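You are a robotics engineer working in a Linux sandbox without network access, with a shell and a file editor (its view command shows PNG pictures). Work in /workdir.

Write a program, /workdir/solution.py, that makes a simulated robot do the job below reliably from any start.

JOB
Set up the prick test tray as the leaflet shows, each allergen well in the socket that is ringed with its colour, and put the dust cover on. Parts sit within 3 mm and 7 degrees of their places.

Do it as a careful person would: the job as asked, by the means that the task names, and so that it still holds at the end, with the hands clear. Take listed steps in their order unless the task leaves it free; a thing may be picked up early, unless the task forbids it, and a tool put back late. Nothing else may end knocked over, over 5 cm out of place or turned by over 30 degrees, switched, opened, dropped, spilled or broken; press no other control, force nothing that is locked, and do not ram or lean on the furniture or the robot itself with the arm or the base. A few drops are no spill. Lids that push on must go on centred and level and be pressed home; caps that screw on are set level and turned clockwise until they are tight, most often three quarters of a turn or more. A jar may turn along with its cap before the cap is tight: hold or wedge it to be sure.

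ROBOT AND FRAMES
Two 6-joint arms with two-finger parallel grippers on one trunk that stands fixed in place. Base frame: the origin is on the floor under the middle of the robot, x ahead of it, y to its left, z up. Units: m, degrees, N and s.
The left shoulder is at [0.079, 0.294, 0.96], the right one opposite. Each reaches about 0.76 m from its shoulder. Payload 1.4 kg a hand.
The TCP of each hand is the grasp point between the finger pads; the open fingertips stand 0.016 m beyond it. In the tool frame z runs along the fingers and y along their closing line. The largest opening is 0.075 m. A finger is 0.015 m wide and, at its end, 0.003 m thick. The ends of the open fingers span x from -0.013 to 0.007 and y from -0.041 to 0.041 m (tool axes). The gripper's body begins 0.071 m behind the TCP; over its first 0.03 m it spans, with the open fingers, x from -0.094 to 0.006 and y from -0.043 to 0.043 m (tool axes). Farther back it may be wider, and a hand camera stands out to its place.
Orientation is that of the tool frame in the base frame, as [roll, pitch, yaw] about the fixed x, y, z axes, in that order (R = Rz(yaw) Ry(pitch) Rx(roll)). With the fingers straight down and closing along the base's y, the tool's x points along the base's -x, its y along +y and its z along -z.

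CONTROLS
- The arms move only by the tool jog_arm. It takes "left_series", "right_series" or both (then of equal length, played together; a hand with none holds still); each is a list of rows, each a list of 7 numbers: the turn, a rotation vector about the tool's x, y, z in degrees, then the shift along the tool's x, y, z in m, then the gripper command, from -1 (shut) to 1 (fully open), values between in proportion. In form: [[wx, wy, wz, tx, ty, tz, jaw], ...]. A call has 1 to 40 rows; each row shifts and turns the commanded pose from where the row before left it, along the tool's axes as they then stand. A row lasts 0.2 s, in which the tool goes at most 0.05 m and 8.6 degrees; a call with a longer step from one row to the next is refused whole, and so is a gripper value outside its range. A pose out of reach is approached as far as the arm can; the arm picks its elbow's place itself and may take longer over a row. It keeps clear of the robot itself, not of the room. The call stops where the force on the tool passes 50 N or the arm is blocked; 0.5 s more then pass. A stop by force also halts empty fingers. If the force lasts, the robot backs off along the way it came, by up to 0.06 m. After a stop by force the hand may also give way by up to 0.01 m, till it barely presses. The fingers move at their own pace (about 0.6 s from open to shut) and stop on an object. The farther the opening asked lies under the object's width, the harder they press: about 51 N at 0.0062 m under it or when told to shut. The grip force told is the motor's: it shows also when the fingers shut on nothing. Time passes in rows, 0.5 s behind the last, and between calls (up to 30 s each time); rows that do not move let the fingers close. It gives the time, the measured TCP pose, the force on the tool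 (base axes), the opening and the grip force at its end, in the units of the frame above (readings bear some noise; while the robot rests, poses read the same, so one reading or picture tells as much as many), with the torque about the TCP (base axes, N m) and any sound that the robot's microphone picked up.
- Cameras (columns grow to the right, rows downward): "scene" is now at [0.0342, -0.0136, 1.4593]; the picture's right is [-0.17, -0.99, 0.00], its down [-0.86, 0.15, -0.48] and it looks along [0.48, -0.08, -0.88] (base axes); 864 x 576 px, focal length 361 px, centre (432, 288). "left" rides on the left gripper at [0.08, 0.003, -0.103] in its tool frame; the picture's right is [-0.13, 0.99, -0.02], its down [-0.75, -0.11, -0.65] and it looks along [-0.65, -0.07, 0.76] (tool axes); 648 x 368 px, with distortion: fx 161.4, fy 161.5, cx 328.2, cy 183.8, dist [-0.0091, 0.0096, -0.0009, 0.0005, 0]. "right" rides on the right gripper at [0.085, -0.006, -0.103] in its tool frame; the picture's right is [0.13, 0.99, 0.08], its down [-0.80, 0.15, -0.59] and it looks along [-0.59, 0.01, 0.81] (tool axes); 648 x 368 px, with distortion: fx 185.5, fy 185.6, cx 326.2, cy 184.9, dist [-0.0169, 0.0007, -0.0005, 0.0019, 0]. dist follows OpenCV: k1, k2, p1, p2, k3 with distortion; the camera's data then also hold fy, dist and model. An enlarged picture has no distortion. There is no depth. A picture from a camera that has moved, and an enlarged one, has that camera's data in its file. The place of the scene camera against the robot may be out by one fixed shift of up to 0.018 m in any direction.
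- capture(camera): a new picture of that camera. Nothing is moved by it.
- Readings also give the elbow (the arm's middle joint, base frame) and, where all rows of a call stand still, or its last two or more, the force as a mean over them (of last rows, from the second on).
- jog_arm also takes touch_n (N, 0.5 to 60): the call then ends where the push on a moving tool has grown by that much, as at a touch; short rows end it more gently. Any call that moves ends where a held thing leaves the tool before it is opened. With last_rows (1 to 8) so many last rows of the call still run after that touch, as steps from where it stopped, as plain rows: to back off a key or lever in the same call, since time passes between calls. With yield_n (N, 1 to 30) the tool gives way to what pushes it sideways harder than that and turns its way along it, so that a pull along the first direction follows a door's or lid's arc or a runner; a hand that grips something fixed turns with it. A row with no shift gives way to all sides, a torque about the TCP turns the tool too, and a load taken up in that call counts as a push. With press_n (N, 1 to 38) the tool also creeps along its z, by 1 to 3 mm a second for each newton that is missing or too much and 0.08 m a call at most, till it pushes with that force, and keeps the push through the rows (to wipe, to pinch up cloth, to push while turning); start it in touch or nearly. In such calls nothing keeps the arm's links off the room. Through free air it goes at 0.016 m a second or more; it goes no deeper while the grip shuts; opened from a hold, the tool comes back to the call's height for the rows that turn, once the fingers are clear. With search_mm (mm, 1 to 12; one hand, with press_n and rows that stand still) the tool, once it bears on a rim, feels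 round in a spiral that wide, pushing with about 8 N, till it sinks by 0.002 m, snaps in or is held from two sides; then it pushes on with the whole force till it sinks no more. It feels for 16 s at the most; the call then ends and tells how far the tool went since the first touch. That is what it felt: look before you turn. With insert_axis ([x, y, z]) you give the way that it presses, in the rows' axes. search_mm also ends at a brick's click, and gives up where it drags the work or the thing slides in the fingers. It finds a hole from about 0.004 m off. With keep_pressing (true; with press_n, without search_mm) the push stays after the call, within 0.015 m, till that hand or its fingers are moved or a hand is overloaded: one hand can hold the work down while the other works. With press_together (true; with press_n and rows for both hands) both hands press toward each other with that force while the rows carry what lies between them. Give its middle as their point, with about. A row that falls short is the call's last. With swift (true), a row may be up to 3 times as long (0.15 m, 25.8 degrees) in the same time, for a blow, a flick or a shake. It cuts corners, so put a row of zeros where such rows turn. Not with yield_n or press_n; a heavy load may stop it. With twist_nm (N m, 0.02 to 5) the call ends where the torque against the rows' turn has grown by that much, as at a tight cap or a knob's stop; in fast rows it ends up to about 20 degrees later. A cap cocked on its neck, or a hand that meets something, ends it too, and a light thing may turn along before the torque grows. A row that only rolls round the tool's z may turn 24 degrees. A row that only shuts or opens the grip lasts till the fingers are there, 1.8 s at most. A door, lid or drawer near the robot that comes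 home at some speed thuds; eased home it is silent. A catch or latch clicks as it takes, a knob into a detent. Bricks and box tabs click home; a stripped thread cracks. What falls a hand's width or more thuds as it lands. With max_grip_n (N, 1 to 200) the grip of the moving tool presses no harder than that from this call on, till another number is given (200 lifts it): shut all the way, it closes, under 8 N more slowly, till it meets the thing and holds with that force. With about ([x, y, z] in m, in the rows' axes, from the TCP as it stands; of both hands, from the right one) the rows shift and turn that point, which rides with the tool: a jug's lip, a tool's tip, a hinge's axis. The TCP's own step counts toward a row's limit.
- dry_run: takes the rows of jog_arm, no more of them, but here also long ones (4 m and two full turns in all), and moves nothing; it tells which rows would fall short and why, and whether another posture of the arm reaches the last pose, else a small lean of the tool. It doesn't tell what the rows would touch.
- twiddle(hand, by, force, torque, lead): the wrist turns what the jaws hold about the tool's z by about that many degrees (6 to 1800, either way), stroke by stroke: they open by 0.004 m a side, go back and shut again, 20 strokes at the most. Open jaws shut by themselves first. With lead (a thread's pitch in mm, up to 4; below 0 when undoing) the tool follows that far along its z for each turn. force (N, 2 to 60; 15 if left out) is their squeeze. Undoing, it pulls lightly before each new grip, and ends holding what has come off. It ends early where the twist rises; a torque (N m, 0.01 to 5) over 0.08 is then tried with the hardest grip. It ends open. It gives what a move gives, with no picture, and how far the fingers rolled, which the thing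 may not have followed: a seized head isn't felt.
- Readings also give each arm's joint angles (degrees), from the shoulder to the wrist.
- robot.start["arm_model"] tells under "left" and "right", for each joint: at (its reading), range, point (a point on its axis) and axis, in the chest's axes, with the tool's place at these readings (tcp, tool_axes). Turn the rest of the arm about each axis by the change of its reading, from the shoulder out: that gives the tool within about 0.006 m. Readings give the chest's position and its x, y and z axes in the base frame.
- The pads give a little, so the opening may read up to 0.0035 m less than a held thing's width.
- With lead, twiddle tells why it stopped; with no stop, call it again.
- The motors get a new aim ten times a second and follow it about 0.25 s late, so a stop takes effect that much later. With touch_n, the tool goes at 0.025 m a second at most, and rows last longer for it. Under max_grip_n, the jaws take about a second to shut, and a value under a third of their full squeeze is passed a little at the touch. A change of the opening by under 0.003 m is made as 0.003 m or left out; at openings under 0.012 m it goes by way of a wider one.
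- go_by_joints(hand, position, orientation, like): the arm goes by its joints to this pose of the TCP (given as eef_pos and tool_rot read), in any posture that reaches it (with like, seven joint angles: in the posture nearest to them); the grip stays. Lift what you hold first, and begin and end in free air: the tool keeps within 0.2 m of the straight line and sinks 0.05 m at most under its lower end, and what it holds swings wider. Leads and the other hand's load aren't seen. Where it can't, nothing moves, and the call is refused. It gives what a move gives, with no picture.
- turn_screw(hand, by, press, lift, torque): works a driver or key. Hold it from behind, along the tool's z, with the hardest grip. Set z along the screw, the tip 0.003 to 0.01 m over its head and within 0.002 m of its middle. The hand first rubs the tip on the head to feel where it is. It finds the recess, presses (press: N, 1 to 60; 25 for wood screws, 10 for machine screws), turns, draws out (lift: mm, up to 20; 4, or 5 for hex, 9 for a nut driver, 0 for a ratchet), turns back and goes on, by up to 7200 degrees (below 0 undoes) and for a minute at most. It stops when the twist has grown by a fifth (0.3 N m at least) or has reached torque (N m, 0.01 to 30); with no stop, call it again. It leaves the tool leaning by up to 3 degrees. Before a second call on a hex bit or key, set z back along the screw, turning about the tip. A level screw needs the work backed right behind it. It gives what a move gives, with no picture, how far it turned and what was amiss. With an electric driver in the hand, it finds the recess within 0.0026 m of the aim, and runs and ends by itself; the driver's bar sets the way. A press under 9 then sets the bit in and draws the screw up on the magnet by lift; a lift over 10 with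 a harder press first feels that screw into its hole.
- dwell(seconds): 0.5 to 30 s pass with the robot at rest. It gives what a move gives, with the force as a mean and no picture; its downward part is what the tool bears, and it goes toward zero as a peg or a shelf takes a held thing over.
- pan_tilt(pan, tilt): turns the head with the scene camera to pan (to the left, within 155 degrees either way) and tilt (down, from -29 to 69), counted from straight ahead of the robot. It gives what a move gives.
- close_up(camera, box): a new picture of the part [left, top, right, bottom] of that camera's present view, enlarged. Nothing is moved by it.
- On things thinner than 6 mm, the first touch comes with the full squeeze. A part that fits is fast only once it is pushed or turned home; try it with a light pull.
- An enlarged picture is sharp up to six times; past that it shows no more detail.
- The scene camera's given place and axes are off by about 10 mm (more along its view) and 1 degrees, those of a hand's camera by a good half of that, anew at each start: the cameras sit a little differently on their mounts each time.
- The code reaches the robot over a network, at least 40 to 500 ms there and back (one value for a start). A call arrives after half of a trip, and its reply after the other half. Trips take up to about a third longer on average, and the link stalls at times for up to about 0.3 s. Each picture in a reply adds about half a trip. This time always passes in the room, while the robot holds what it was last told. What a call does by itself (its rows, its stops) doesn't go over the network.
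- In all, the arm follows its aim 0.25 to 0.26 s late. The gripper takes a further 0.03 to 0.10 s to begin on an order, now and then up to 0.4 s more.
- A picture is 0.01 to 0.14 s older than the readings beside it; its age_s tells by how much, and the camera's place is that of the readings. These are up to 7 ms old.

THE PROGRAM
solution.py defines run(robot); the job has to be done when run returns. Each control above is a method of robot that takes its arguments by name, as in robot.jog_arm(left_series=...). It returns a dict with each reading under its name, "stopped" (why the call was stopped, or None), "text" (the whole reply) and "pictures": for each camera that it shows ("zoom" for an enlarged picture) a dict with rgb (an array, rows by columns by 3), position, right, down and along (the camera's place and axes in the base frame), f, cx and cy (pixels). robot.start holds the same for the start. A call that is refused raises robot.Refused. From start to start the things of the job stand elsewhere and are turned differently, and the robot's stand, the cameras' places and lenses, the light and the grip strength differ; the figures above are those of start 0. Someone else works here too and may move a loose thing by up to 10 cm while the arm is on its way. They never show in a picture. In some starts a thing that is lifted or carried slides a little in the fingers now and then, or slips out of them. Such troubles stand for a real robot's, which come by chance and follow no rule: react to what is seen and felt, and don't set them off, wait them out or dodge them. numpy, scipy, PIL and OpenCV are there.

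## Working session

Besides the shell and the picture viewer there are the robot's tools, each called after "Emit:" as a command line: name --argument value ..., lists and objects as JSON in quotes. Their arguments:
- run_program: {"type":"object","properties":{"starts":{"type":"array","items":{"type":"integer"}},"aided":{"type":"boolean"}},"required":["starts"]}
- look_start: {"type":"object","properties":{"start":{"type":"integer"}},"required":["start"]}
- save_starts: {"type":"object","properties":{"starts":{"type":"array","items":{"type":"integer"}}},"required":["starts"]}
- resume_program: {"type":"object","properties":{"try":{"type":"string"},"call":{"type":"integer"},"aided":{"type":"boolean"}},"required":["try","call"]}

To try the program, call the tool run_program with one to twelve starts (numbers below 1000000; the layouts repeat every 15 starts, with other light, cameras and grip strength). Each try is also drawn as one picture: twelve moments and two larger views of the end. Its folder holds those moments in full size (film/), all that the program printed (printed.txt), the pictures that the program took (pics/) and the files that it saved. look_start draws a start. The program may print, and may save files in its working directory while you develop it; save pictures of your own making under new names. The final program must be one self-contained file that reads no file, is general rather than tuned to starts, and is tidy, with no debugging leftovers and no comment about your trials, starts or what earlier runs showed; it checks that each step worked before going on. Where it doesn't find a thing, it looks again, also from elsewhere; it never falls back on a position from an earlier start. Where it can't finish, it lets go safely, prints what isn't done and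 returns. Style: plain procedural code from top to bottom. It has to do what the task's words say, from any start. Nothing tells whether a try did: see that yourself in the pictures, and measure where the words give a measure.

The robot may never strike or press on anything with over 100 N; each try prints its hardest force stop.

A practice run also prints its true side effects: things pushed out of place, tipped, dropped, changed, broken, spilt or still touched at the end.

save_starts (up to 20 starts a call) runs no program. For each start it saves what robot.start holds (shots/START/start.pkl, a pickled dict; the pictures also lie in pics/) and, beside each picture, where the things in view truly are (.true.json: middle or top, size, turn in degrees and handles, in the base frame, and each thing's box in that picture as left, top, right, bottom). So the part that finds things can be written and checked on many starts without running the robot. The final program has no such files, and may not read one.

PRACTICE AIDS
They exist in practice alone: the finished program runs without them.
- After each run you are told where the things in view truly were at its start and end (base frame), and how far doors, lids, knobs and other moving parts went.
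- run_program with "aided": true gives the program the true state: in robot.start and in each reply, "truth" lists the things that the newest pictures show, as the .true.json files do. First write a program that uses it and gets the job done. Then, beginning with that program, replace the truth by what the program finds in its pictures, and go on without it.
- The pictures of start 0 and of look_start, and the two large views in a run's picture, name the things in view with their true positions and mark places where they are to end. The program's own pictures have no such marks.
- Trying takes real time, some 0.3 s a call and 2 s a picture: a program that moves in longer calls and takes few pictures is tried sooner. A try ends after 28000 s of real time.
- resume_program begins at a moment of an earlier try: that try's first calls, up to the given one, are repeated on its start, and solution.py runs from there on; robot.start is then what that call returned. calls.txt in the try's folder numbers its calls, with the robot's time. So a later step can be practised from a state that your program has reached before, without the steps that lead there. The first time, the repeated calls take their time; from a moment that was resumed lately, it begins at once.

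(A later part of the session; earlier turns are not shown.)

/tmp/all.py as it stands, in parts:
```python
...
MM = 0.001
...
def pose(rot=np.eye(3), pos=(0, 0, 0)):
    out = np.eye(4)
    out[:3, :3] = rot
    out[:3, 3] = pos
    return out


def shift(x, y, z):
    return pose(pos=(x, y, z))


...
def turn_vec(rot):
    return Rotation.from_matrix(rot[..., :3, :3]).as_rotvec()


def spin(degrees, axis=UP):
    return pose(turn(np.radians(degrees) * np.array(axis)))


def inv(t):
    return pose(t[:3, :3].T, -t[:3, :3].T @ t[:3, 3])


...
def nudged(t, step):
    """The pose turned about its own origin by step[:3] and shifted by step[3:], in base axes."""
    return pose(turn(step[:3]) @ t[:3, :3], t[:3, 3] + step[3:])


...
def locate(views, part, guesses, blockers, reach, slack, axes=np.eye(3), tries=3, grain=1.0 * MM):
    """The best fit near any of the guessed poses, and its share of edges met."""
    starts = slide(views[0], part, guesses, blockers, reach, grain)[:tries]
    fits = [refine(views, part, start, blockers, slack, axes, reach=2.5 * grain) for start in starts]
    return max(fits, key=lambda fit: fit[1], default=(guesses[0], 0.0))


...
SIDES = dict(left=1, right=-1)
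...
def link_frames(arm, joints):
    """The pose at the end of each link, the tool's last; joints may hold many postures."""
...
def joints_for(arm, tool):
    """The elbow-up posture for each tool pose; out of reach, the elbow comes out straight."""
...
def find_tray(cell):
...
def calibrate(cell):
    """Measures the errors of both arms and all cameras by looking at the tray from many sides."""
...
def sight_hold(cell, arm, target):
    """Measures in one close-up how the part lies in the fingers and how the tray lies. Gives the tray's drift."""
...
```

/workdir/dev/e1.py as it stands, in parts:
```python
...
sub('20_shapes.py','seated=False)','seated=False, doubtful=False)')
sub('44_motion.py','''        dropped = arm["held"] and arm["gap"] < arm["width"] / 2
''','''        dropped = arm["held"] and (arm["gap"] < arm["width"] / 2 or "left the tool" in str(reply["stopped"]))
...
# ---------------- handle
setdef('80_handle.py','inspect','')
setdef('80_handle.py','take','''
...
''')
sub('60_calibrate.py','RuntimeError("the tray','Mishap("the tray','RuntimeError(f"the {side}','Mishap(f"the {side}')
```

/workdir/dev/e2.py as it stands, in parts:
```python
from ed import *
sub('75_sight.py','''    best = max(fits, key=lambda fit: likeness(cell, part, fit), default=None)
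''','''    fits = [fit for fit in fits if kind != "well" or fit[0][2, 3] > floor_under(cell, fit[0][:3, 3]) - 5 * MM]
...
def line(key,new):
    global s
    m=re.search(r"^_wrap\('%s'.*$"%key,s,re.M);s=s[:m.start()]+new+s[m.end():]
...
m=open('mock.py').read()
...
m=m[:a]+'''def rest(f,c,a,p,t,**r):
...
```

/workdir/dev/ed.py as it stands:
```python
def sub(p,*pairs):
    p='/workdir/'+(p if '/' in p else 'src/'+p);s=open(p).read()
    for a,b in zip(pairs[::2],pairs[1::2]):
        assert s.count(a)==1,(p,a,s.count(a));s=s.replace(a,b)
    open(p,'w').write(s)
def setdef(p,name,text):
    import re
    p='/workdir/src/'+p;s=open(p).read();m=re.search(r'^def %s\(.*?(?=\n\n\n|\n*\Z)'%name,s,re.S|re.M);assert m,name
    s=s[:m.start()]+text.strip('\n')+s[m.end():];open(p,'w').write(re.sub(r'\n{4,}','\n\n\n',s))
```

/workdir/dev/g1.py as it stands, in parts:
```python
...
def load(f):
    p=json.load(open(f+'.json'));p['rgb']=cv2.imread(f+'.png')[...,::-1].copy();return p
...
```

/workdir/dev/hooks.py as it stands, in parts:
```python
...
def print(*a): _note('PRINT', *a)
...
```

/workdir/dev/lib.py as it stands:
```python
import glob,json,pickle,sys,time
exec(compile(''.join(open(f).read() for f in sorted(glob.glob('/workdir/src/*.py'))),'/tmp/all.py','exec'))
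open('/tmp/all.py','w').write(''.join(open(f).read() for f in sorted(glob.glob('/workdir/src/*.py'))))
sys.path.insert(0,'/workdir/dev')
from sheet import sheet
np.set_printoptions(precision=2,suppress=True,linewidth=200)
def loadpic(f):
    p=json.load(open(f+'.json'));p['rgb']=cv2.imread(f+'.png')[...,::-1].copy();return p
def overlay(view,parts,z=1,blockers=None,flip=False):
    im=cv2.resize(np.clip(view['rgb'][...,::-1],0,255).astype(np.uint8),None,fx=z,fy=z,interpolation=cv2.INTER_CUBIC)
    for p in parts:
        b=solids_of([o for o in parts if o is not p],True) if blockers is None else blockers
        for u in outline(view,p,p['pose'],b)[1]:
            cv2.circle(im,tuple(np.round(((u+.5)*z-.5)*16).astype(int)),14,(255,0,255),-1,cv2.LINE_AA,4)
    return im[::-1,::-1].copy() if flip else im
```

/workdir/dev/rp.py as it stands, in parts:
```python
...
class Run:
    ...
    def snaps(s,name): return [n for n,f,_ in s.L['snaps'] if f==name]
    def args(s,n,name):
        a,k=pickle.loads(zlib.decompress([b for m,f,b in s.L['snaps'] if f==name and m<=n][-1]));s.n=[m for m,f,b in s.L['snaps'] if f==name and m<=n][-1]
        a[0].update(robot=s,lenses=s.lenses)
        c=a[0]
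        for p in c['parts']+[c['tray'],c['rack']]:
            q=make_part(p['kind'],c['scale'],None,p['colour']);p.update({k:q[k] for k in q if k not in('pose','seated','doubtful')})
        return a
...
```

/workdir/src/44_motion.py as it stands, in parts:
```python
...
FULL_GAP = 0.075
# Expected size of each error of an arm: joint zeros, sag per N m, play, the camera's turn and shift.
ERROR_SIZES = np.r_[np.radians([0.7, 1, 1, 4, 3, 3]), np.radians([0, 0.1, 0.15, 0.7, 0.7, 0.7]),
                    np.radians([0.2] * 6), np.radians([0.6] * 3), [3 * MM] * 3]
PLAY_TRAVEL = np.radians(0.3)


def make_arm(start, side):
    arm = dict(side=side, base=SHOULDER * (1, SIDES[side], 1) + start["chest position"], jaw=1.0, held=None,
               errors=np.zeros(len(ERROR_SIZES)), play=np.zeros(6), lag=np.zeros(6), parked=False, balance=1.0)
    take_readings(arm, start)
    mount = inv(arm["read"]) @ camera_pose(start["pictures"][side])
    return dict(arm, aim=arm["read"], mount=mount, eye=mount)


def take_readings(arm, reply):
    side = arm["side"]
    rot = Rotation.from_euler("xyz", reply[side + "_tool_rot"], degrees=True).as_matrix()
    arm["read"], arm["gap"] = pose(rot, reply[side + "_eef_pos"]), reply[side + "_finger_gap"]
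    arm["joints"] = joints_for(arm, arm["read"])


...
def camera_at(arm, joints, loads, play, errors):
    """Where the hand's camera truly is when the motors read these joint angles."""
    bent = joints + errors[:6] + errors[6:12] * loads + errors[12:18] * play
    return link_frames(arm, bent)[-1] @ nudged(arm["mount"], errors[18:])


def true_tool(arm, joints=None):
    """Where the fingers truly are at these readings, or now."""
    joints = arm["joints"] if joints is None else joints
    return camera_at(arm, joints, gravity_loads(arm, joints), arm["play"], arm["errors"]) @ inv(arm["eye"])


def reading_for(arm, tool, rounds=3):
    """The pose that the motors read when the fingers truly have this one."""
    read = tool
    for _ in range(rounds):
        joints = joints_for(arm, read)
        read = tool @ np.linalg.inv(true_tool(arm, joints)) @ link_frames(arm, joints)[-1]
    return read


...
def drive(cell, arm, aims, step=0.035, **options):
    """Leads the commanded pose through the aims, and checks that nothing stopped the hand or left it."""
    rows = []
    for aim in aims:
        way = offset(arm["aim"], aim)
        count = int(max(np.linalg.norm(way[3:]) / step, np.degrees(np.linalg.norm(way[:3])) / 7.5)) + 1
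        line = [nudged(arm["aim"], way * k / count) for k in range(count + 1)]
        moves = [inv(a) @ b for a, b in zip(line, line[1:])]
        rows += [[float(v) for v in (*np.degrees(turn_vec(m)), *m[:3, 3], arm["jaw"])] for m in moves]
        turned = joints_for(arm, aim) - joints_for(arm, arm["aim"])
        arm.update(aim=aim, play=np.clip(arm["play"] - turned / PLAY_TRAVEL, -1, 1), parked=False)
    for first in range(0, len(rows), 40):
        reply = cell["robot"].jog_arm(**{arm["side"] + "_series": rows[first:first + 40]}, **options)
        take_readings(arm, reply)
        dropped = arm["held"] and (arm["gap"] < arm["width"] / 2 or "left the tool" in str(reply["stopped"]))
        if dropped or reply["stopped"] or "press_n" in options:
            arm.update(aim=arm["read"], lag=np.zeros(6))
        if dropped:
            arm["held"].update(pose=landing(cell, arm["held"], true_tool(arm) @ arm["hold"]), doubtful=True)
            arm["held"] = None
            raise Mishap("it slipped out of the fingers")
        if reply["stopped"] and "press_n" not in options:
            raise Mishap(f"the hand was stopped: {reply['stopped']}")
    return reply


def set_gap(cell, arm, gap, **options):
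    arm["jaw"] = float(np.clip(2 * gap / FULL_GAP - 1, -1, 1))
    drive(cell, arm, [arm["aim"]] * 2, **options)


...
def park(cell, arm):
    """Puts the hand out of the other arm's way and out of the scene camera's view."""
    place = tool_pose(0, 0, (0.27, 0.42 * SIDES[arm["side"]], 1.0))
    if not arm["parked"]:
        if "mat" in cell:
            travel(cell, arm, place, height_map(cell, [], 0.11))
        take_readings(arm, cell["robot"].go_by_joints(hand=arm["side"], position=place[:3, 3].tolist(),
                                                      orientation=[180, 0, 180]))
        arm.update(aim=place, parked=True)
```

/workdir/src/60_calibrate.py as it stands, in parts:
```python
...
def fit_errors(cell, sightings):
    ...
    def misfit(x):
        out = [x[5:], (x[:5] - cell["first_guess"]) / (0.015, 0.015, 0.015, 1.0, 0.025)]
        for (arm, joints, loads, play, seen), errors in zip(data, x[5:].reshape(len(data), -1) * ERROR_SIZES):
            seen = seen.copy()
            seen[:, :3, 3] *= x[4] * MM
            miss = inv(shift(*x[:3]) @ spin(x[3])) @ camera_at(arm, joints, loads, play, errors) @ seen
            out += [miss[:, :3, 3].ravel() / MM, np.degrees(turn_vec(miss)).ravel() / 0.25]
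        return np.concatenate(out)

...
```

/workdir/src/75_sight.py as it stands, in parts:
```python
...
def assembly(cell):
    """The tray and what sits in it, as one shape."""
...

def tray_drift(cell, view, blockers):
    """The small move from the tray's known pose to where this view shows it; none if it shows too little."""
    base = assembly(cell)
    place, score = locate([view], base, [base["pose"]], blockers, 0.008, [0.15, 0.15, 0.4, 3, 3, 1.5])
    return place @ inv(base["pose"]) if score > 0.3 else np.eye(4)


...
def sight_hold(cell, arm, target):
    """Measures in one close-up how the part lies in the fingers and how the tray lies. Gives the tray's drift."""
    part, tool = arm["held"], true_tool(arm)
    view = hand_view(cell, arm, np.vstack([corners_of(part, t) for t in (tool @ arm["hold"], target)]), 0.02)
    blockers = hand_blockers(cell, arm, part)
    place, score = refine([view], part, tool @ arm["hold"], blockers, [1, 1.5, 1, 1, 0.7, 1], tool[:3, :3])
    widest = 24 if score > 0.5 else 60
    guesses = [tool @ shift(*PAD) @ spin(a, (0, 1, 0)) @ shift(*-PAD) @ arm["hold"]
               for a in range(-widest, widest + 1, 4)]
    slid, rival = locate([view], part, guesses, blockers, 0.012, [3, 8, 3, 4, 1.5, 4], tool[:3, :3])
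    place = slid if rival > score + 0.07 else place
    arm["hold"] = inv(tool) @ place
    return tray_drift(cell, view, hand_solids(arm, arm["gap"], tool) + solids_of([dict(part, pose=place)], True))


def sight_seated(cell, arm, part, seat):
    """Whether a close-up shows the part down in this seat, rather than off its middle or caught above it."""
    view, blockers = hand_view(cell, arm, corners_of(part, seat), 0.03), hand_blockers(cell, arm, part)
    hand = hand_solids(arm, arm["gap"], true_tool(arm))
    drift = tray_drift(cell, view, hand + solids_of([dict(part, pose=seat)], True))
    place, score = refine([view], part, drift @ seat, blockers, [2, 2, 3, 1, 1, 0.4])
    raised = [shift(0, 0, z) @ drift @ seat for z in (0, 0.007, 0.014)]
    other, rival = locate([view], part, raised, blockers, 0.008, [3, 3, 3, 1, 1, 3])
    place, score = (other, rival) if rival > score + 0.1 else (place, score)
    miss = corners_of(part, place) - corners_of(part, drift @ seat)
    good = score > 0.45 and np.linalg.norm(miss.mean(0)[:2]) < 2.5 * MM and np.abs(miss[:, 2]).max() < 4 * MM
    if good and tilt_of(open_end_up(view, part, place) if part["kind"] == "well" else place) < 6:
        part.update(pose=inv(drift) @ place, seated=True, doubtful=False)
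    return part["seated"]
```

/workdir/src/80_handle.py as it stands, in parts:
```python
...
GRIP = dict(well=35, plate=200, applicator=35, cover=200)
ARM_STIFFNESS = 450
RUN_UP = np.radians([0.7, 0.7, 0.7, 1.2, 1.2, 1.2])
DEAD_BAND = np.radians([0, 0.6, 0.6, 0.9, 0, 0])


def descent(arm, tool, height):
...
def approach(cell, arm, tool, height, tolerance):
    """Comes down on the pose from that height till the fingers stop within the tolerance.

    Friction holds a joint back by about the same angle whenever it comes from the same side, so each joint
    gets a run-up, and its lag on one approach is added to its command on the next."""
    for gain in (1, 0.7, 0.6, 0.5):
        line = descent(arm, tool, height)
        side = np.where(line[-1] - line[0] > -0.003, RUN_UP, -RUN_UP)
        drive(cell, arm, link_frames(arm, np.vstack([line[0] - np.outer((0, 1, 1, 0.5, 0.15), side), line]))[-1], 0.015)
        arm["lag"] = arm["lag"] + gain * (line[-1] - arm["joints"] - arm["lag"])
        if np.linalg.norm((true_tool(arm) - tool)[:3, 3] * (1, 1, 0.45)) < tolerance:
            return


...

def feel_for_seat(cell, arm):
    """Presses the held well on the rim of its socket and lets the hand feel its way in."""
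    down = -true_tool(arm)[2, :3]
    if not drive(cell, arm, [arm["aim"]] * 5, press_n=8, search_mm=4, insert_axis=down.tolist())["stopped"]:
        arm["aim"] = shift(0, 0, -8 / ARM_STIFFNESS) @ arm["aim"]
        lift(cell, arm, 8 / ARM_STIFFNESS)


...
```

```bash
cd /workdir/dev; python3 - <<'E'
from rp import *
L=pickle.load(open('../runs/018_start4/log.pkl','rb'))
for i in (112,):
    n,k,r=L['calls'][i];print([l[:260] for l in r['text'].split('\n') if not l.startswith(('left_','right_','chest','head'))][:6],list(r.keys()))
for i,(n,k,r) in enumerate(L['calls'][:200]):
    if n=='go_by_joints': print(i,k,r['clock']-L['calls'][i-1][2]['clock'],r['stopped'],r[k['hand']+'_eef_pos'])
L=pickle.load(open('../runs/018_start0/log.pkl','rb'))
for i in range(838,847):
    n,k,r=L['calls'][i];print(i+1,n,r.get('left_joint angles'),r.get('left_force'),r.get('left_eef_pos'))
E
```

```text
['clock: 274.9', "right joints allow a turn about the tool's z of: [190.0, -50.0]", 'the right tool went since the first touch: [0.0002, 0.0005, -0.0001]'] ['stopped', 'text', 'clock', 'left_eef_pos', 'left_tool_rot', 'left_force', 'left_mean force', 'left_wrist_torque', 'left_finger_gap', 'left_grip_force', 'left_joint angles', 'left_elbow', 'right_eef_pos', 'right_tool_rot', 'right_force', 'right_mean force', 'right_wrist_torque', 'right_finger_gap', 'right_grip_force', 'right_joint angles', 'right_elbow', "right joints allow a turn about the tool's z of", 'the right tool went since the first touch', 'chest position', 'chest axes', 'head pan, tilt', 'truth', 'pictures']Traceback (most recent call last):
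  File "<stdin>", line 6, in <module>
KeyError: 'clock'
```

```bash
cd /workdir/dev; python3 - <<'E'
from rp import *
L=pickle.load(open('../runs/018_start0/log.pkl','rb'))
for i in range(837,847):
    n,k,r=L['calls'][i]
    if n=='jog_arm': print(i+1,r.get('left_joint angles'),r.get('left_force'),r.get('left_eef_pos'),r.get('left_tool_rot'),np.array(k['left_series'])[:,:6].sum(0)*[1,1,1,1000,1000,1000])
E
```

```text
838 [38.4, 56.3, 0.0, 63.3, 24.4, 101.8, 21.7] [0.5, -0.9, 2.8] [0.5338, -0.0527, 0.8192] [-175.4, 37.4, 168.6] [ 0.13 -0.28 -0.13 -1.36  0.07 -0.45]
840 [38.4, 56.1, 0.0, 64.6, 21.6, 101.8, 21.7] [0.3, -0.3, 4.8] [0.5374, -0.0556, 0.8189] [-174.4, 38.9, 169.3] [-0.01 -0.12  0.03  7.95  1.24  7.32]
841 [39.4, 50.4, 0.0, 79.4, 5.8, 103.3, 21.5] [-1.6, 2.3, 8.2] [0.5288, -0.0564, 0.8178] [-171.5, 45.3, 171.1] [0. 0. 0. 0. 0. 0.]
842 [39.5, 50.1, 0.0, 77.9, 10.3, 103.4, 22.3] [-0.5, 0.6, 3.5] [0.5229, -0.0522, 0.8192] [-172.8, 42.8, 170.8] [  0.11  -0.27  -0.07 -19.04  -3.31 -16.57]
844 [39.4, 49.9, 0.0, 74.2, 21.0, 102.9, 22.2] [-0.7, 0.5, -0.9] [0.5083, -0.0406, 0.8228] [-176.6, 36.8, 168.1] [  0.11  -0.27  -0.07 -25.66  -4.16 -23.53]
845 [38.5, 56.6, 0.0, 60.9, 34.8, 101.1, 22.1] [-0.4, -0.2, 10.2] [0.5092, -0.0366, 0.8143] [-178.9, 29.7, 166.7] [-2.39  8.08  1.11 19.56  9.47 27.11]
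846 [38.5, 56.3, 0.0, 61.9, 29.8, 101.3, 22.1] [0.0, 0.2, 1.5] [0.5221, -0.0462, 0.8187] [-176.8, 33.7, 167.8] [  2.3   -8.03  -1.22 -24.44  -6.88   6.62]
847 [38.4, 54.0, 0.0, 56.8, 37.9, 101.3, 22.0] [-2.4, 2.8, 0.1] [0.5201, -0.0439, 0.8583] [-177.2, 33.1, 167.6] [  0.11  -0.27  -0.06 -26.86  -2.37 -39.68]
```

```bash
cd /workdir/dev; cp -r ../src src_018; python3 - <<'E'
from ed import *
sub('44_motion.py','''# Expected size of each error of an arm: joint zeros, sag per N m, play, the camera's turn and shift.
ERROR_SIZES = np.r_[np.radians([0.7, 1, 1, 4, 3, 3]), np.radians([0, 0.1, 0.15, 0.7, 0.7, 0.7]),
                    np.radians([0.2] * 6), np.radians([0.6] * 3), [3 * MM] * 3]
PLAY_TRAVEL = np.radians(0.3)
''','''# Expected size of each error of an arm: joint zeros, sag per N m, play, the camera's turn and shift, the hand's shift.
ERROR_SIZES = np.r_[np.radians([0.7, 1, 1, 4, 3, 3]), np.radians([0, 0.1, 0.15, 0.7, 0.7, 0.7]),
                    np.radians([0.2] * 6), np.radians([0.6] * 3), [3 * MM] * 3, [12 * MM] * 3]
PLAY_TRAVEL = np.radians(0.3)
# The hand's shift fades toward full stretch, where it would take more than this angle at a joint.
SHIFT_ANGLE = np.radians(9)
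''','''    return link_frames(arm, bent)[-1] @ nudged(arm["mount"], errors[18:])
''','''    further = joints_for(arm, shift(*errors[24:]) @ link_frames(arm, bent)[-1]) - bent
    further /= np.maximum(np.abs(further).max(-1, keepdims=True) / SHIFT_ANGLE, 1)
    return link_frames(arm, bent + further)[-1] @ nudged(arm["mount"], errors[18:24])
''','def reading_for(arm, tool, rounds=3):','def reading_for(arm, tool, rounds=8):',
'''    arm["joints"] = joints_for(arm, arm["read"])
''','''    arm["joints"], arm["posture"] = joints_for(arm, arm["read"]), list(reply[side + "_joint angles"])
''','''        take_readings(arm, cell["robot"].go_by_joints(hand=arm["side"], position=place[:3, 3].tolist(),
                                                      orientation=[180, 0, 180]))
        arm.update(aim=place, parked=True)
''','''        set_aim(cell, arm, place)
        arm["parked"] = True
''','''def set_gap(cell''','''def set_aim(cell, arm, aim):
    """Commands a pose nearby outright, wherever the commanded pose may have got to."""
    angles = Rotation.from_matrix(aim[:3, :3]).as_euler("xyz", degrees=True)
    take_readings(arm, cell["robot"].go_by_joints(hand=arm["side"], position=aim[:3, 3].tolist(),
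                                                  orientation=angles.tolist(), like=arm["posture"]))
    arm["aim"] = aim


def set_gap(cell''')
setdef('80_handle.py','feel_for_seat','''def feel_for_seat(cell, arm):
    """Presses the held well on the rim of its socket and lets the hand feel its way in."""
    down, upright = -true_tool(arm)[2, :3], arm["aim"][:3, :3]
    if not drive(cell, arm, [arm["aim"]] * 5, press_n=8, search_mm=4, insert_axis=down.tolist())["stopped"]:
        set_aim(cell, arm, pose(upright, arm["read"][:3, 3]))
''')
sub('80_handle.py','ARM_STIFFNESS = 450\n','',
'''        arm["lag"] = arm["lag"] + gain * (line[-1] - arm["joints"] - arm["lag"])
''','''        arm["lag"] = np.clip(arm["lag"] + gain * (line[-1] - arm["joints"] - arm["lag"]), -MOST_LAG, MOST_LAG)
''','DEAD_BAND = np.radians([0, 0.6, 0.6, 0.9, 0, 0])\n','DEAD_BAND = np.radians([0, 0.6, 0.6, 0.9, 0, 0])\nMOST_LAG = np.radians([2, 2.5, 2.5, 4, 4, 4])\n')
sub('60_calibrate.py','''            miss = inv(shift(*x[:3]) @ spin(x[3])) @ camera_at(arm, joints, loads, play, errors) @ seen
            out += [miss[:, :3, 3].ravel() / MM, np.degrees(turn_vec(miss)).ravel() / 0.25]
''','''            eyes = camera_at(arm, joints, loads, play, errors)
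            miss = inv(shift(*x[:3]) @ spin(x[3])) @ eyes @ seen
            misread = (eyes @ inv(arm["mount"]) - link_frames(arm, joints)[-1])[:, :3, 3].mean(0)
            out += [miss[:, :3, 3].ravel() / MM, np.degrees(turn_vec(miss)).ravel() / 0.25, misread / (8 * MM)]
''')
setdef('75_sight.py','tray_drift','''def tray_drift(cell, arm, view, blockers):
    """The small move from the tray's known pose to where this view shows it; the last one if it shows too little."""
    base, slack = assembly(cell), [0.15, 0.15, 0.4, 3, 3, 1.5]
    place, score = locate([view], base, [arm["drift"] @ base["pose"]], blockers, 0.008, slack)
    if score < 0.6:
        guesses = [shift(*step) @ base["pose"] for step in itertools.product((0, -0.007, 0.007), repeat=3)]
        other, rival = locate([view], base, guesses, blockers, 0.006, slack)
        place, score = (other, rival) if rival > score + 0.05 else (place, score)
    if score > 0.35:
        arm["drift"] = place @ inv(base["pose"])
    return arm["drift"]
''')
sub('75_sight.py','return tray_drift(cell, view, hand_solids','return tray_drift(cell, arm, view, hand_solids','drift = tray_drift(cell, view, hand +','drift = tray_drift(cell, arm, view, hand +')
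sub('44_motion.py','''    arm.update(aim=arm["read"], lag=np.zeros(6))
    end =''','''    arm.update(aim=arm["read"], lag=np.zeros(6), drift=np.eye(4))
    end =''')
E
grep -n "aim=arm\[\"read\"\]" ../src/*.py; python3 - <<'E'
import pickle,zlib,glob,numpy as np
for r in sorted(glob.glob('/workdir/runs/018_*')):
    L=pickle.load(open(r+'/log.pkl','rb'));lags=[]
    for n,f,b in L['snaps']:
        if f=='sight_hold':
            a,k=pickle.loads(zlib.decompress(b));lags.append(np.degrees(np.abs(a[1]['lag'])))
    print(r[-7:],np.percentile(lags,90,axis=0).round(1),np.max(lags,0).round(1))
E
```

```text
../src/44_motion.py:19:    return dict(arm, aim=arm["read"], mount=mount, eye=mount)
../src/44_motion.py:87:            arm.update(aim=arm["read"], lag=np.zeros(6))
../src/44_motion.py:117:    arm.update(aim=arm["read"], lag=np.zeros(6), drift=np.eye(4))
_start0 [ 0.3  3.7  3.4 12.8  2.6  1. ] [ 0.6  4.4  4.7 15.5  3.7  1.3]
start11 [0.2 1.2 1.6 1.3 0.7 0.4] [0.3 2.2 4.4 2.9 0.9 0.6]
start13 [0.3 1.1 0.9 1.  0.5 0.3] [0.3 1.4 1.2 1.3 0.5 0.4]
start14 [0.2 1.2 1.2 1.5 0.6 0.5] [0.3 1.5 1.8 2.1 1.  0.6]
_start3 [0.2 1.3 1.4 1.3 0.6 0.5] [0.2 1.4 2.5 1.9 0.8 0.9]
_start4 [0.2 1.2 1.9 1.8 0.6 0.4] [0.6 4.7 3.6 9.5 3.5 0.5]
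_start5 [0.2 1.1 1.  1.1 0.6 0.4] [0.3 1.2 1.4 1.6 0.9 0.5]
_start7 [0.2 1.3 0.8 0.8 0.6 0.4] [0.3 1.4 1.1 1.1 0.7 0.6]
```

```bash
cd /workdir/dev; python3 - <<'E'
from ed import *
sub('80_handle.py','np.radians([2, 2.5, 2.5, 4, 4, 4])','np.radians([2, 3, 3.5, 4, 4, 4])')
sub('44_motion.py','lag=np.zeros(6), parked=False, balance=1.0)','lag=np.zeros(6), drift=np.eye(4),\n               parked=False, balance=1.0)')
E
python3 - <<'E'
s=open('/workdir/dev/rp.py').read()
s=s.replace("        c=a[0]\n","        c=a[0]\n        for m in c['arms'].values(): m['errors']=np.r_[m['errors'],0,0,0][:27];m.setdefault('drift',np.eye(4))\n")
open('/workdir/dev/rp.py','w').write(s)
E
cat > c7.py <<'E'
from rp import *
np.set_printoptions(precision=1)
SC=[];_r=lib.refine
def rf(v,p,*a,**k):
    r=_r(v,p,*a,**k)
    if p['kind']=='tray': SC.append(r[1])
    return r
lib.refine=rf
for name in sys.argv[1:]:
    R=Run(name);R.n=0;st=dict(R.L['start'],pictures=R.lenses)
    new=dict(robot=R,lenses=R.lenses,arms={s:make_arm(st,s) for s in SIDES},parts=[],obstacles=[],leaflet=180)
    t=time.process_time()
    for arm in new['arms'].values(): park(new,arm)
    find_tray(new);calibrate(new)
    print(name,'cpu',round(time.process_time()-t),new['tray']['pose'][:3,3]*1000,round(new['scale'],3),[(np.degrees(a['errors'][3:5]),a['errors'][24:]*1000) for a in new['arms'].values()])
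    E={s:[] for s in SIDES};low=0;t=time.process_time();cnt=0
    for n in [m for p in R.snaps('put') for m in [[h for h in R.snaps('sight_hold') if h>p][:1]] for m in m]:
        cell,arm,target=R.args(n,'sight_hold');SC.clear();cnt+=1
        d=lib.sight_hold(cell,arm,target)
        if max(SC,default=0)<.5: low+=1;continue
        loc=inv(cell['tray']['pose'])@target
        if np.linalg.norm(loc[:2,3])>.09: continue
        X=inv(true_tool(arm)@arm['eye'])@d@target;k=new['scale']/cell['scale'];X[:3,3]*=k;loc[:3,3]*=k
        b=dict(new['arms'][arm['side']],joints=arm['joints'],play=arm['play'])
        E[arm['side']].append(np.r_[(d@target-target)[:3,3],(true_tool(b)@b['eye']@X-new['tray']['pose']@loc)[:3,3]]*1000)
    for s,e in E.items():
        if e: e=np.array(e);print('  ',s,len(e),'old rms',np.sqrt((e[:,:3]**2).mean(0)),'new',np.sqrt((e[:,3:]**2).mean(0)),'max',np.linalg.norm(e[:,:3],axis=1).max().round(1),np.linalg.norm(e[:,3:],axis=1).max().round(1))
    print('   low',low,'of',cnt,'cpu each',round((time.process_time()-t)/cnt,2))
E
(timeout 560 python3 c7.py 018_start0 018_start3 018_start4 018_start5 > /tmp/c7a.txt 2>&1 &  timeout 560 python3 c7.py 018_start7 018_start11 018_start13 018_start14 > /tmp/c7b.txt 2>&1; wait); cat /tmp/c7a.txt /tmp/c7b.txt | sed 's/array//g' | cut -c1-200
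```

```text
018_start0 cpu 24 [522.2 -42.2 773.5] 0.95 [(([ 7.3, -0.7]), ([23.7, -4.6,  1.8])), (([ 0.6, -0.5]), ([-0.1,  1.3,  8.5]))]
   left 2 old rms [13.8  3.   2.7] new [2.6 0.2 0.7] max 15.2 2.8
   right 5 old rms [8.9 4.3 1.3] new [6.9 3.  0.9] max 17.1 13.1
   low 6 of 15 cpu each 0.24
018_start3 cpu 18 [498.1  19.7 763.3] 0.937 [(([ 0.2, -0.6]), ([-2.3,  3.9, -1.1])), (([0.9, 0.8]), ([2.6, 2.9, 5.3]))]
   left 8 old rms [0.8 0.7 0.8] new [0.6 0.6 0.8] max 2.3 1.7
   right 9 old rms [0.9 1.5 0.9] new [0.7 1.6 1.5] max 2.9 3.8
   low 0 of 17 cpu each 0.18
018_start4 cpu 20 [495.8   8.9 770.4] 0.927 [(([-2. ,  0.3]), ([-6.3,  4.2, -0.8])), (([0.2, 0.7]), ([ 6.6,  6.3, -1.9]))]
   left 8 old rms [1.7 0.7 0.6] new [1.5 1.  0.7] max 2.2 2.3
   right 9 old rms [0.6 1.3 1.1] new [0.4 1.4 0.9] max 4.1 4.2
   low 2 of 19 cpu each 0.22
018_start5 cpu 22 [459.5 -31.6 771.2] 0.925 [(([-1.1, -0.9]), ([-4.9,  4.3, -3.3])), (([1.5, 3.7]), ([ 5.5,  9.1, -5.7]))]
   left 2 old rms [3.  0.8 1.5] new [2.2 0.1 1.8] max 4.2 3.1
   right 15 old rms [2.2 2.  1. ] new [0.9 2.  1. ] max 4.5 3.3
   low 4 of 21 cpu each 0.22
018_start7 cpu 12 [406.5 -63.5 780.7] 0.944 [(([ 2.8, -0.2]), ([ 6.8,  0.1, -2.9])), (([-0.3,  2.6]), ([-7.2,  2.5,  0. ]))]
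   left 7 old rms [1.4 0.3 0.6] new [0.9 0.4 0.5] max 1.9 1.5
   right 9 old rms [0.9 1.  1.3] new [0.5 0.4 1.1] max 2.7 2.0
   low 1 of 17 cpu each 0.2
018_start11 cpu 31 [ 539.5 -104.5  773.7] 0.98 [(([ 2.4, -0.9]), ([ 9.5, -2.2, -3.5])), (([-1.6,  1.1]), ([-10.6,   0.6,  -1.6]))]
   left 5 old rms [2.  0.9 2.4] new [1.3 0.9 3. ] max 4.9 5.2
   right 11 old rms [0.6 0.6 0.5] new [1.1 0.9 1. ] max 1.6 3.4
   low 3 of 19 cpu each 0.21
018_start13 cpu 19 [430.  -85.5 758.3] 0.957 [(([-2.7, -1. ]), ([-7.7,  0.1, -1.1])), (([-0.4, -0.2]), ([ 3.7,  0.2, -4.1]))]
   left 3 old rms [0.5 0.8 0.3] new [1.  0.6 0.5] max 1.6 1.9
   right 14 old rms [0.7 0.9 0.8] new [0.6 0.7 1. ] max 2.3 1.9
   low 2 of 19 cpu each 0.22
018_start14 cpu 22 [479.   37.2 780.1] 0.995 [(([1. , 0.9]), ([ 7.2, -0.6,  4.2])), (([ 1.6, -1.3]), ([ 5. , -2. , -0.7]))]
   left 9 old rms [1.5 1.2 1.3] new [2.1 1.8 2.6] max 3.8 6.1
   right 8 old rms [1.8 0.7 1.2] new [1.5 0.6 1.2] max 2.9 2.7
   low 1 of 18 cpu each 0.23
```

```bash
cd /workdir/runs/018_start0/film; python3 - <<'E'
import cv2,numpy as np
ims=[cv2.imread(f) for f in('01_49s.png','05_599s.png','07_1100s.png','11_2486s.png')];print(ims[0].shape)
ims=[cv2.resize(i,(640,int(640*i.shape[0]/i.shape[1])),interpolation=cv2.INTER_AREA) for i in ims]
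cv2.imwrite('/tmp/a.png',np.vstack([np.hstack(ims[:2]),np.hstack(ims[2:])]))
E
cd ..; cat printed.txt | cut -c1-300 | head; python3 - <<'E'
import pickle
L=pickle.load(open('log.pkl','rb'));last=None
for i,(n,k,r) in enumerate(L['calls']):
    for x in (r or {}).get('truth') or []:
        if ('red' in x['name'] or 'istamine' in x['name']) and 'centre' in x and i>125:
            c=[round(v*1000) for v in x['centre']]
            if last is None or max(abs(a-b) for a,b in zip(c,last))>2: print(i+1,c,end='; ');last=c
E
```

```text
(400, 640, 3)
le "solution.py", line 1680, in f
    if _L['n'] > _L.get('limit', 850): raise SystemError('call limit')
                                       ^^^^^^^^^^^^^^^^^^^^^^^^^^^^^^^
SystemError: call limit

['red well: it does not lie as it was seen', 'brown well: it slid in the fingers', 'brown well: it slipped out of the fingers', 'brown well: it slid in the fingers', 'brown well: it slid in the fingers', 'brown well: it could not be lined up with its sea', 'brown well: it could not be lined up with 
```

View /tmp/a.png

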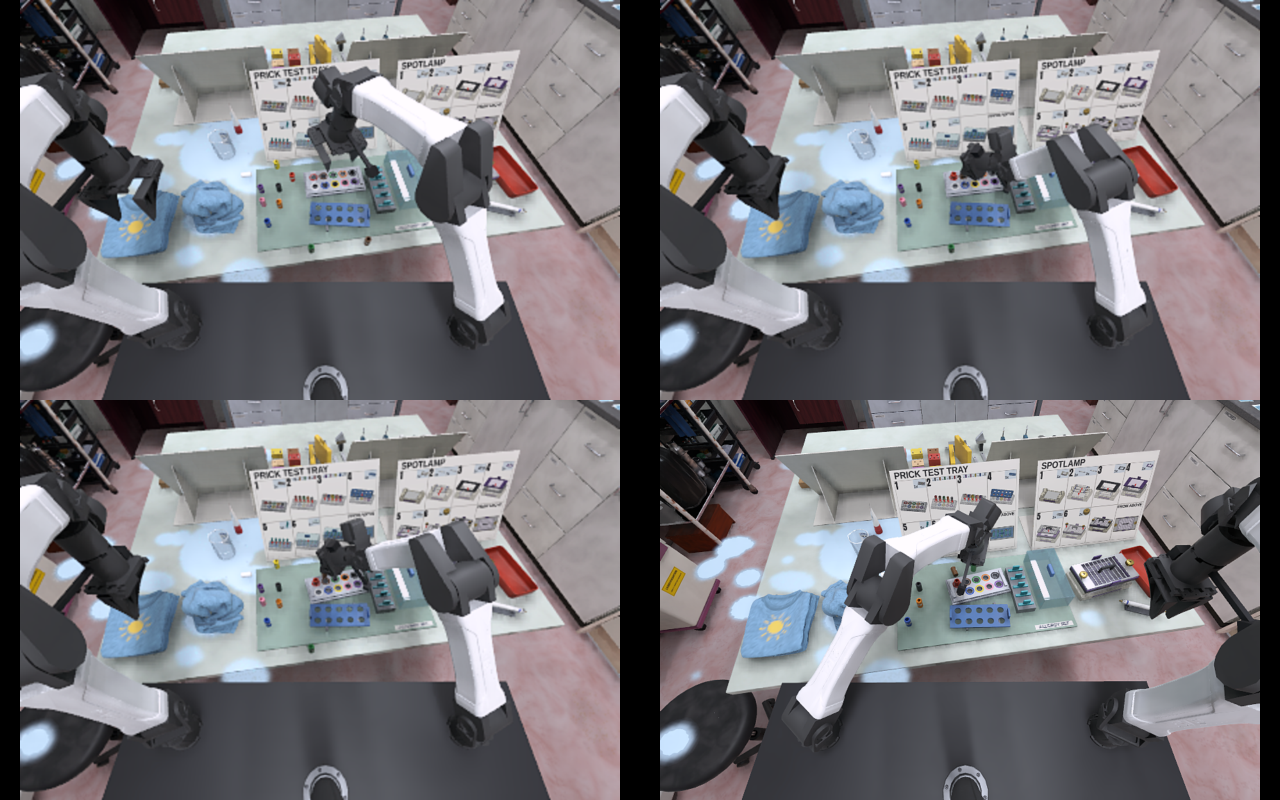

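```bash
cd /workdir; grep -E "^ 2(0[6-9]|[12][0-9]|3[0-2])" runs/018_start0/log.txt | cut -c1-165 | sed 's/dhold [^]]*]//; s/  */ /g'; cat src/50_survey.py
```

```text
 206 lift [-1.6 -0.7 38.5 -0.2 0.3 0.1] gap 17.30
 206 == brown right held>60/50 w19 c0.0 0.06 t=558
 208 approach x1 [ 1.9 -0.8 9.5 0. -0.7 -0.3] F [ 0.4 -0.2 0.1]
 209 hold well=0.71 tray=0.79 drift [-2.3 -0.9 -1.4 0.1 0.1 -0.2] miss [ 4.7 0.4 53. -0.1 -0.8 -0.1]
 213 approach x4 [-1.8 -0.4 -2.4 -0. 0.3 0.2] F [ 0. -0.5 1. ]
 214 hold well=0.73 tray=0.83 drift [-2. -1.3 -0.8 0.1 0.1 -0.1] miss [-2.7 -0.3 16.4 0.3 0.2 0.1]
 215 approach x1 [ 0.4 0.2 0.6 0. 0.2 -0.1] F [-0.2 -0.5 0.2]
 216 hold well=0.68 tray=0.76 drift [-1.7 -1.1 -0.9 0.1 0.1 -0.3] miss [ 0.6 0.1 20.1 0.2 0.1 0.1]
 217 lower [ 2.3 1.8 6.1 0.4 -0.8 0. ] F [-1.4 -0.4 0.3]
 219 lift [-3.8 -3.9 -0.6 -2.6 1.4 -0.5] gap 17.30
 219 FEEL [-2.3 -5.9 -5.2 3.6 -3.7 1.6] [1.7 2.8 1.1] t 19.40 
 220 hold well=0.74 tray=0.41 drift [ 2.6 5.5 -3.2 -0.1 0. -0.1] miss [-3. -9.2 11.9 4.1 -4.4 1.3]
 221 lift [-8.4 -7.8 8.5 -3.1 4. -1. ] gap 17.30
 225 approach x4 [-3.6 -2.3 -5.9 -0.4 1.1 0. ] F [ 0.2 -0.5 0.7]
 226 hold well=0.74 tray=0.34 drift [-0.4 0.6 -3.7 0. 0. 0. ] miss [-5.3 -4.1 16. -0.3 1.2 -0.3]
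 230 approach x4 [-0.9 -0.4 -0.6 -0. 0.1 -0.1] F [-0.4 -0.2 -0.1]
 231 hold well=0.73 tray=0.34 drift [-2.6 -0.3 -3. 0. -0. 0. ] miss [ 0.9 0.1 18. 0.1 0.2 -0. ]
 232 lower [ 1.9 0.4 8.1 0.6 -0.5 -0.1] F [-1.2 -1.3 4.5]


# ---------------------------------------------------------------- finding things with the scene camera

WORK_AREA = np.array([(0.13, -0.55), (0.78, 0.6)])
BENCH_GUESS = 0.77
LYING, END_OVER_END = spin(90, (0, 1, 0)), spin(180, (1, 0, 0))
# The ways in which a thing can rest: its tilt, its height over the floor, the turn after which it looks alike.
RESTS = dict(well=[(np.eye(4), 19, 1), (LYING, 10, 180)], plate=[(np.eye(4), 17.9, 180)],
             applicator=[(np.eye(4), 0, 180), (spin(90, (1, 0, 0)), 4.8, 360)], cover=[(np.eye(4), 0, 180)])
# How to search for it: at which level over the mat, in which steps of yaw, in tiles of which size and at which
# grain (in millimetres), how many finds to examine, and the slack of their fit.
SEARCH = dict(well=dict(level=19, yaw=15, tile=80, grain=0.9, count=70, slack=[0.2, 0.2, 10, 5, 5, 0.2]),
              plate=dict(level=18, yaw=3, tile=300, grain=2.2, count=3, slack=[3, 3, 5, 10, 10, 5]),
              applicator=dict(level=26, yaw=12, tile=160, grain=1.2, count=12, slack=[3, 3, 10, 5, 5, 0.5]),
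              cover=dict(level=0, yaw=4, tile=110, grain=2.5, count=4, slack=[0.1, 0.1, 5, 10, 10, 0.1]))


def enlarged(cell, camera, eye, pts):
    """A close-up of the points, from a camera that is believed to have the pose eye."""
    lens = cell["lenses"][camera]
    size = np.array(lens["rgb"].shape[1::-1])
    local = apply(inv(eye), pts)
    flat = local[:, :2] / np.maximum(local[:, 2:], 0.02)
    flat *= 1 + lens.get("dist", [0])[0] * np.minimum((flat * flat).sum(1, keepdims=True), 3)
    uv = np.clip(flat * lens["f"] + (lens["cx"], lens["cy"]), 0, size)
    half = size / 2 * np.clip((np.ptp(uv, axis=0) / size).max(), 1 / 6, 1)
    middle = np.clip((uv.min(0) + uv.max(0)) / 2, half, size - half)
    box = [int(v) for v in np.round(np.r_[middle - half, middle + half])]
    return cell["robot"].close_up(camera=camera, box=box)["pictures"]["zoom"]


def from_above(views, area, height, grain):
    """The views of one camera joined into the picture that it would take looking straight down."""
    place = views[0]["eye"][:3, 3]
    size = tuple(int(v) for v in (area[1] - area[0])[::-1] / grain)
    out = dict(eye=pose([(0, -1, 0), (-1, 0, 0), (0, 0, -1)], place), f=(place[2] - height) / grain,
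               centre=(area[1] - place[:2])[::-1] / grain)
    square = np.c_[area.mean(0) + spokes(4)[:, :2] * 0.1, np.full(4, height)]
    total = np.full((*size[::-1], 4), 1e-3, np.float32)
    for view in views:
        warp = cv2.getPerspectiveTransform(*(project(v, square).astype(np.float32) for v in (view, out)))
        fade = np.outer(*(np.bartlett(n) for n in view["rgb"].shape[:2])).astype(np.float32)[..., None] ** 2 * 1e4
        total += cv2.warpPerspective(np.dstack([view["rgb"] * fade, fade]), warp, size)
    return dict(out, rgb=total[..., :3] / total[..., 3:])


def ring_points(radius, count=12):
    return np.array([spokes(count) * radius + (x, y, 0) for x, y in SOCKETS])


def spot_tray(view):
    """Looks for two rows of five coloured rings on a grey block. Gives a score, the size and the pose."""
    grain = 2 * MM
    flat = from_above([view], WORK_AREA, BENCH_GUESS, grain)
    tint = chroma(flat["rgb"])
    vivid = np.minimum(np.linalg.norm(tint - cv2.GaussianBlur(tint, (0, 0), 15 * MM / grain), axis=2), 0.5)
    grid = np.dstack(np.meshgrid(*[np.arange(56, -57, -1) * grain / MM] * 2, indexing="ij"))
    found = []
    for yaw, size in itertools.product(range(-45, 46, 3), np.arange(0.84, 1.1, 0.04)):
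        x, y = np.moveaxis(np.abs(grid @ spin(yaw)[:2, :2]) / size, -1, 0)
        block = (x < 46) & (y < 90)
        ring = np.exp(-((np.hypot(x - 20, (y + 18) % 36 - 18) - 13.5) / 2.5) ** 2)
        pattern = ((ring - ring[block].mean()) * block / ring[block].sum()).astype(np.float32)
        _, score, _, corner = cv2.minMaxLoc(cv2.matchTemplate(vivid, pattern, cv2.TM_CCORR))
        found.append((score, size, shift(*on_level(flat, np.add(corner, 56), BENCH_GUESS)) @ spin(yaw)))
    return max(found, key=lambda item: item[0])


def white_balance(view, tray, place):
    """The gains that make the top of the tray a neutral light grey."""
    spots = np.array([(x, y, 0) for x in (-42, 0, 42) for y in (-54, -18, 18, 54)]) * tray["mm"]
    return 190 / np.maximum(np.median(sample(view["rgb"], project(view, apply(place, spots))), axis=0), 20)


def colour_distance(rgb, reference):
    """How unlike two colours are; shade counts less than hue."""
    a, b = chroma(rgb), chroma(reference)
    vivid = np.minimum(np.linalg.norm(a, axis=-1), np.linalg.norm(b, axis=-1))
    shade = np.log((np.mean(rgb, axis=-1) + 15) / (np.mean(reference, axis=-1) + 15))
    return np.hypot(np.linalg.norm(a - b, axis=-1) / (1 + vivid), 0.35 * shade)


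def ring_colours(view, tray):
    """The name of each socket's colour, with the colour as seen, in the order of the sockets."""
    seen = np.median(sample(view["rgb"], project(view, apply(tray["pose"], ring_points(14.2) * tray["mm"]))), axis=1)
    unlike = colour_distance(seen[:, None], 1.3 * np.array(list(WELL_COLOURS.values()))[None])
    return {list(WELL_COLOURS)[k]: rgb for k, rgb in zip(linear_sum_assignment(unlike ** 2)[1], seen)}


def floor_under(cell, point):
    """The height of the bench at this place, or of the mat or the large part that lies there."""
    tops = [cell["mat"]["pose"][2, 3] - MAT_THICKNESS]
    for part in [cell["mat"]] + [p for p in known_parts(cell) if p["kind"] in ("tray", "rack", "plate", "cover")]:
        local, corner = apply(inv(part["pose"]), point), part["corners"][0].max(0)
        if (np.abs(local[:2]) < corner[:2]).all():
            tops.append(apply(part["pose"], np.r_[local[:2], corner[2]])[2])
    return max(tops)


def at_height(view, place, height):
    """The pose moved along its line of sight to this height."""
    return pose(place[:3, :3], on_level(view, project(view, place[:3, 3]), height))


def at_rest(cell, view, part, place):
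    rise = RESTS[part["kind"]][int(tilt_of(place) > 45)][1] * part["mm"]
    return at_height(view, place, floor_under(cell, place[:3, 3]) + rise)


def scan(cell, view, part, area, blockers):
    """The likeliest distinct places of the part in an area of the picture from above, a few poses for each."""
    search, eye = SEARCH[part["kind"]], view["eye"][:3, 3]
    tile, level = search["tile"] * MM, cell["mat"]["pose"][2, 3] + search["level"] * MM
    turns = [spin(yaw) @ tilt for tilt, _, span in RESTS[part["kind"]] for yaw in range(0, span, search["yaw"])]
    xs, ys = (np.linspace(low, high, 2 * int((high - low) / tile) + 3)[1::2] for low, high in area.T)
    guesses = [shift(x, y, level) @ t for x in xs for y in ys for t in turns]
    groups = []
    for place in slide(view, part, guesses, [], 0.55 * tile, search["grain"] * MM, 3)[:40 * search["count"]]:
        near = [group for group in groups if np.linalg.norm((group[0] - place)[:2, 3]) < 17 * MM]
        if near:
            near[0].append(place)
        elif len(groups) < search["count"]:
            if not hidden(eye, at_rest(cell, view, part, place)[None, :3, 3] + 12 * MM * UP, blockers, 0)[0]:
                groups.append([place])
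    return [group[:3] for group in groups]


def well_colour(view, part, place, blockers):
    """The colour of a well's wall beside its label, and how evenly the wall shows it."""
    wall = np.vstack([spokes(16) * 9.5 + UP * z for z in (-14, -10, 9, 12, 15, 17.5)]) * part["mm"]
    eye = apply(inv(place), view["eye"][:3, 3])
    facing = (unit(wall * (1, 1, 0)) @ unit(eye * (1, 1, 0)) > 0.5) | (wall[:, 2] > 17 * part["mm"]) & (eye[2] > 0)
    pts = apply(place, wall[facing])
    pts = pts[~hidden(view["eye"][:3, 3], pts, blockers, 0)]
    if len(pts) < 6:
        return np.array(GREY, float), 0.0
    seen = sample(view["rgb"], project(view, pts))
    colour = np.median(seen, axis=0)
    return colour, float((colour_distance(seen, colour) < 0.22).mean())


def candidates(cell, view, kind, area):
    """Where in the area an unknown thing of this shape rests: the pose, score and colour of each find."""
    part, search, blockers, found = make_part(kind, cell["scale"], None), SEARCH[kind], scene_blockers(cell), []
    for group in scan(cell, view, part, area, blockers):
        if kind == "well":
            group += [pose(pos=group[0][:3, 3])] + [place @ END_OVER_END for place in group if tilt_of(place) > 45]
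        fits = [judged(view, part, at_rest(cell, view, part, place), blockers, search["slack"],
                       2.5 * search["grain"] * MM) for place in group]
        found.append(max(fits, key=lambda fit: fit[1]))
    return [fit for fit in found if not is_another(cell, view, part, fit[0])]


def is_another(cell, view, part, place):
    """Whether the view shows another known part of this kind at that place."""
    others = [p["pose"] for p in known_parts(cell, part) if p["kind"] == part["kind"]]
    return any(np.linalg.norm((at_height(view, place, t[2, 3]) - t)[:3, 3]) < 7 * MM for t in others)


def judged(view, part, place, blockers, slack, reach=2.5 * MM):
    place, score = refine([view], part, place, blockers, slack, reach=reach)
    colour, even = well_colour(view, part, place, blockers) if part["kind"] == "well" else (None, 1)
    return place, score * (0.5 + even / 2), colour


def likeness(cell, part, fit):
    """How well a find passes for this very part. The more light falls on a well, the more it looks like its ring."""
    _, score, colour = fit
    if colour is None:
        return score
    shades = np.linspace(WELL_COLOURS[part["colour"]], cell["tray"]["colour"][part["colour"]], 5)
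    return score + 0.1 - colour_distance(colour, shades).min()


def known_parts(cell, *without):
    return [p for p in [cell["tray"], cell["rack"], *cell["obstacles"], *cell["parts"]]
            if p["pose"] is not None and all(p is not other for other in without)]


def area_round(pts, border):
    return np.array([pts[:, :2].min(0) - border, pts[:, :2].max(0) + border])


def mosaic(cell, camera, eye, balance, area, tile):
    """Close-ups of the area, joined into one picture from above."""
    height, counts = cell["mat"]["pose"][2, 3], np.ceil((area[1] - area[0]) / tile).astype(int)
    half = (area[1] - area[0]) / counts / 2
    tiles = [block_corners(*area[0] + half * (2 * np.array(k) + 1), *half, height, height + 0.04)
             for k in np.ndindex(*counts)]
    views = [make_view(enlarged(cell, camera, eye, corners), eye, balance) for corners in tiles]
    return from_above(views, area + [(-0.01, -0.02), (0.04, 0.02)], height, 0.6 * MM)


def overview(cell, border):
    """Parks the arms and pictures the mat with a border round it. Gives the view and its area."""
    for arm in cell["arms"].values():
        park(cell, arm)
    area = area_round(corners_of(cell["mat"]), border)
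    area[0, 0] = max(area[0, 0], WORK_AREA[0, 0])
    cell["last_view"] = mosaic(cell, "scene", cell["eye"], cell["balance"], area, (0.32, 0.31))
    cell.setdefault("first_view", cell["last_view"])
    return cell["last_view"], area


def leaflet_foot(view, mat):
    """How far behind the mat's middle the leaflet rises from the bench: the first long edge beyond the mat."""
    back, left = np.meshgrid(np.arange(178, 225, 0.5), np.arange(-150, 180, 5), indexing="ij")
    bench = np.dstack([back * mat["mm"], left * mat["mm"], np.full_like(back, -MAT_THICKNESS)])
    light = np.log(sample(view["rgb"], project(view, apply(mat["pose"], bench))).sum(2) + 1)
    steps = np.abs(np.median(light[2:] - light[:-2], axis=1))
    return back[1 + np.argmax(np.r_[steps, 1] > 0.025), 0]


def scene_blockers(cell, *without):
    """What can hide a part from the scene camera: the other parts, the robot's stand and the leaflet."""
    leaflet = apply(cell["mat"]["pose"], block_corners(cell["leaflet"] + 208, -215, 200, 485, -10, 55) * cell["mat"]["mm"])
    return solids_of(known_parts(cell, *without), opaque=True) + [planes_of(block_corners(*STAND)), planes_of(leaflet)]


def novelty(cell, part, place):
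    """How much of the part at this pose lies where the scene looks different now than it did at first."""
    pts, views = apply(place, 0.8 * surface_points(part)), (cell["first_view"], cell["last_view"])
    then, now = (sample(view["rgb"], project(view, pts)) for view in views)
    covered = np.all([inside(view, project(view, pts)) for view in views], axis=0)
    return (covered & (np.abs(np.log((now + 15) / (then + 15))).max(1) > 0.12)).mean()


def promise(cell, part, fit):
    """How likely a find is the missing part: it should look like it, and have come there since the job began."""
    return likeness(cell, part, fit) + 0.4 * novelty(cell, part, fit[0])


def survey(cell, fresh=()):
    """Checks the loose and the freshly seated parts' places from above, and searches for those that are missing."""
    view, area = overview(cell, 0.08)
    for fixture in (cell["mat"], cell["rack"]):
        place, score = locate([view], fixture, [fixture["pose"]], scene_blockers(cell, fixture), 0.008,
                              [0.01, 0.01, 1, 5, 5, 0.01])
        fixture["pose"] = place if score > 0.5 else fixture["pose"]
    cell["leaflet"] = leaflet_foot(view, cell["mat"])
    for part in [p for p in cell["parts"] if p["pose"] is not None]:
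        fit = judged(view, part, part["pose"], scene_blockers(cell, part), SEARCH[part["kind"]]["slack"])
        if likeness(cell, part, fit) < 0.35 and (not part["seated"] or any(part is p for p in fresh)):
            part.update(pose=part["pose"] if part["seated"] else None, seated=False, doubtful=True)
    for kind in ("plate", "cover", "applicator", "well"):
        wanted = [p for p in cell["parts"] if p["kind"] == kind and p["pose"] is None]
        if wanted:
            finds = candidates(cell, view, kind, area)
            worth = np.array([[promise(cell, part, find) for find in finds] for part in wanted])
            for i, k in zip(*linear_sum_assignment(-worth)):
                if worth[i, k] > 0.3:
                    wanted[i]["pose"] = finds[k][0]
                    wanted[i]["doubtful"] |= bool(tilt_of(finds[k][0]) > 20 or worth[i, k] < 0.5)
```

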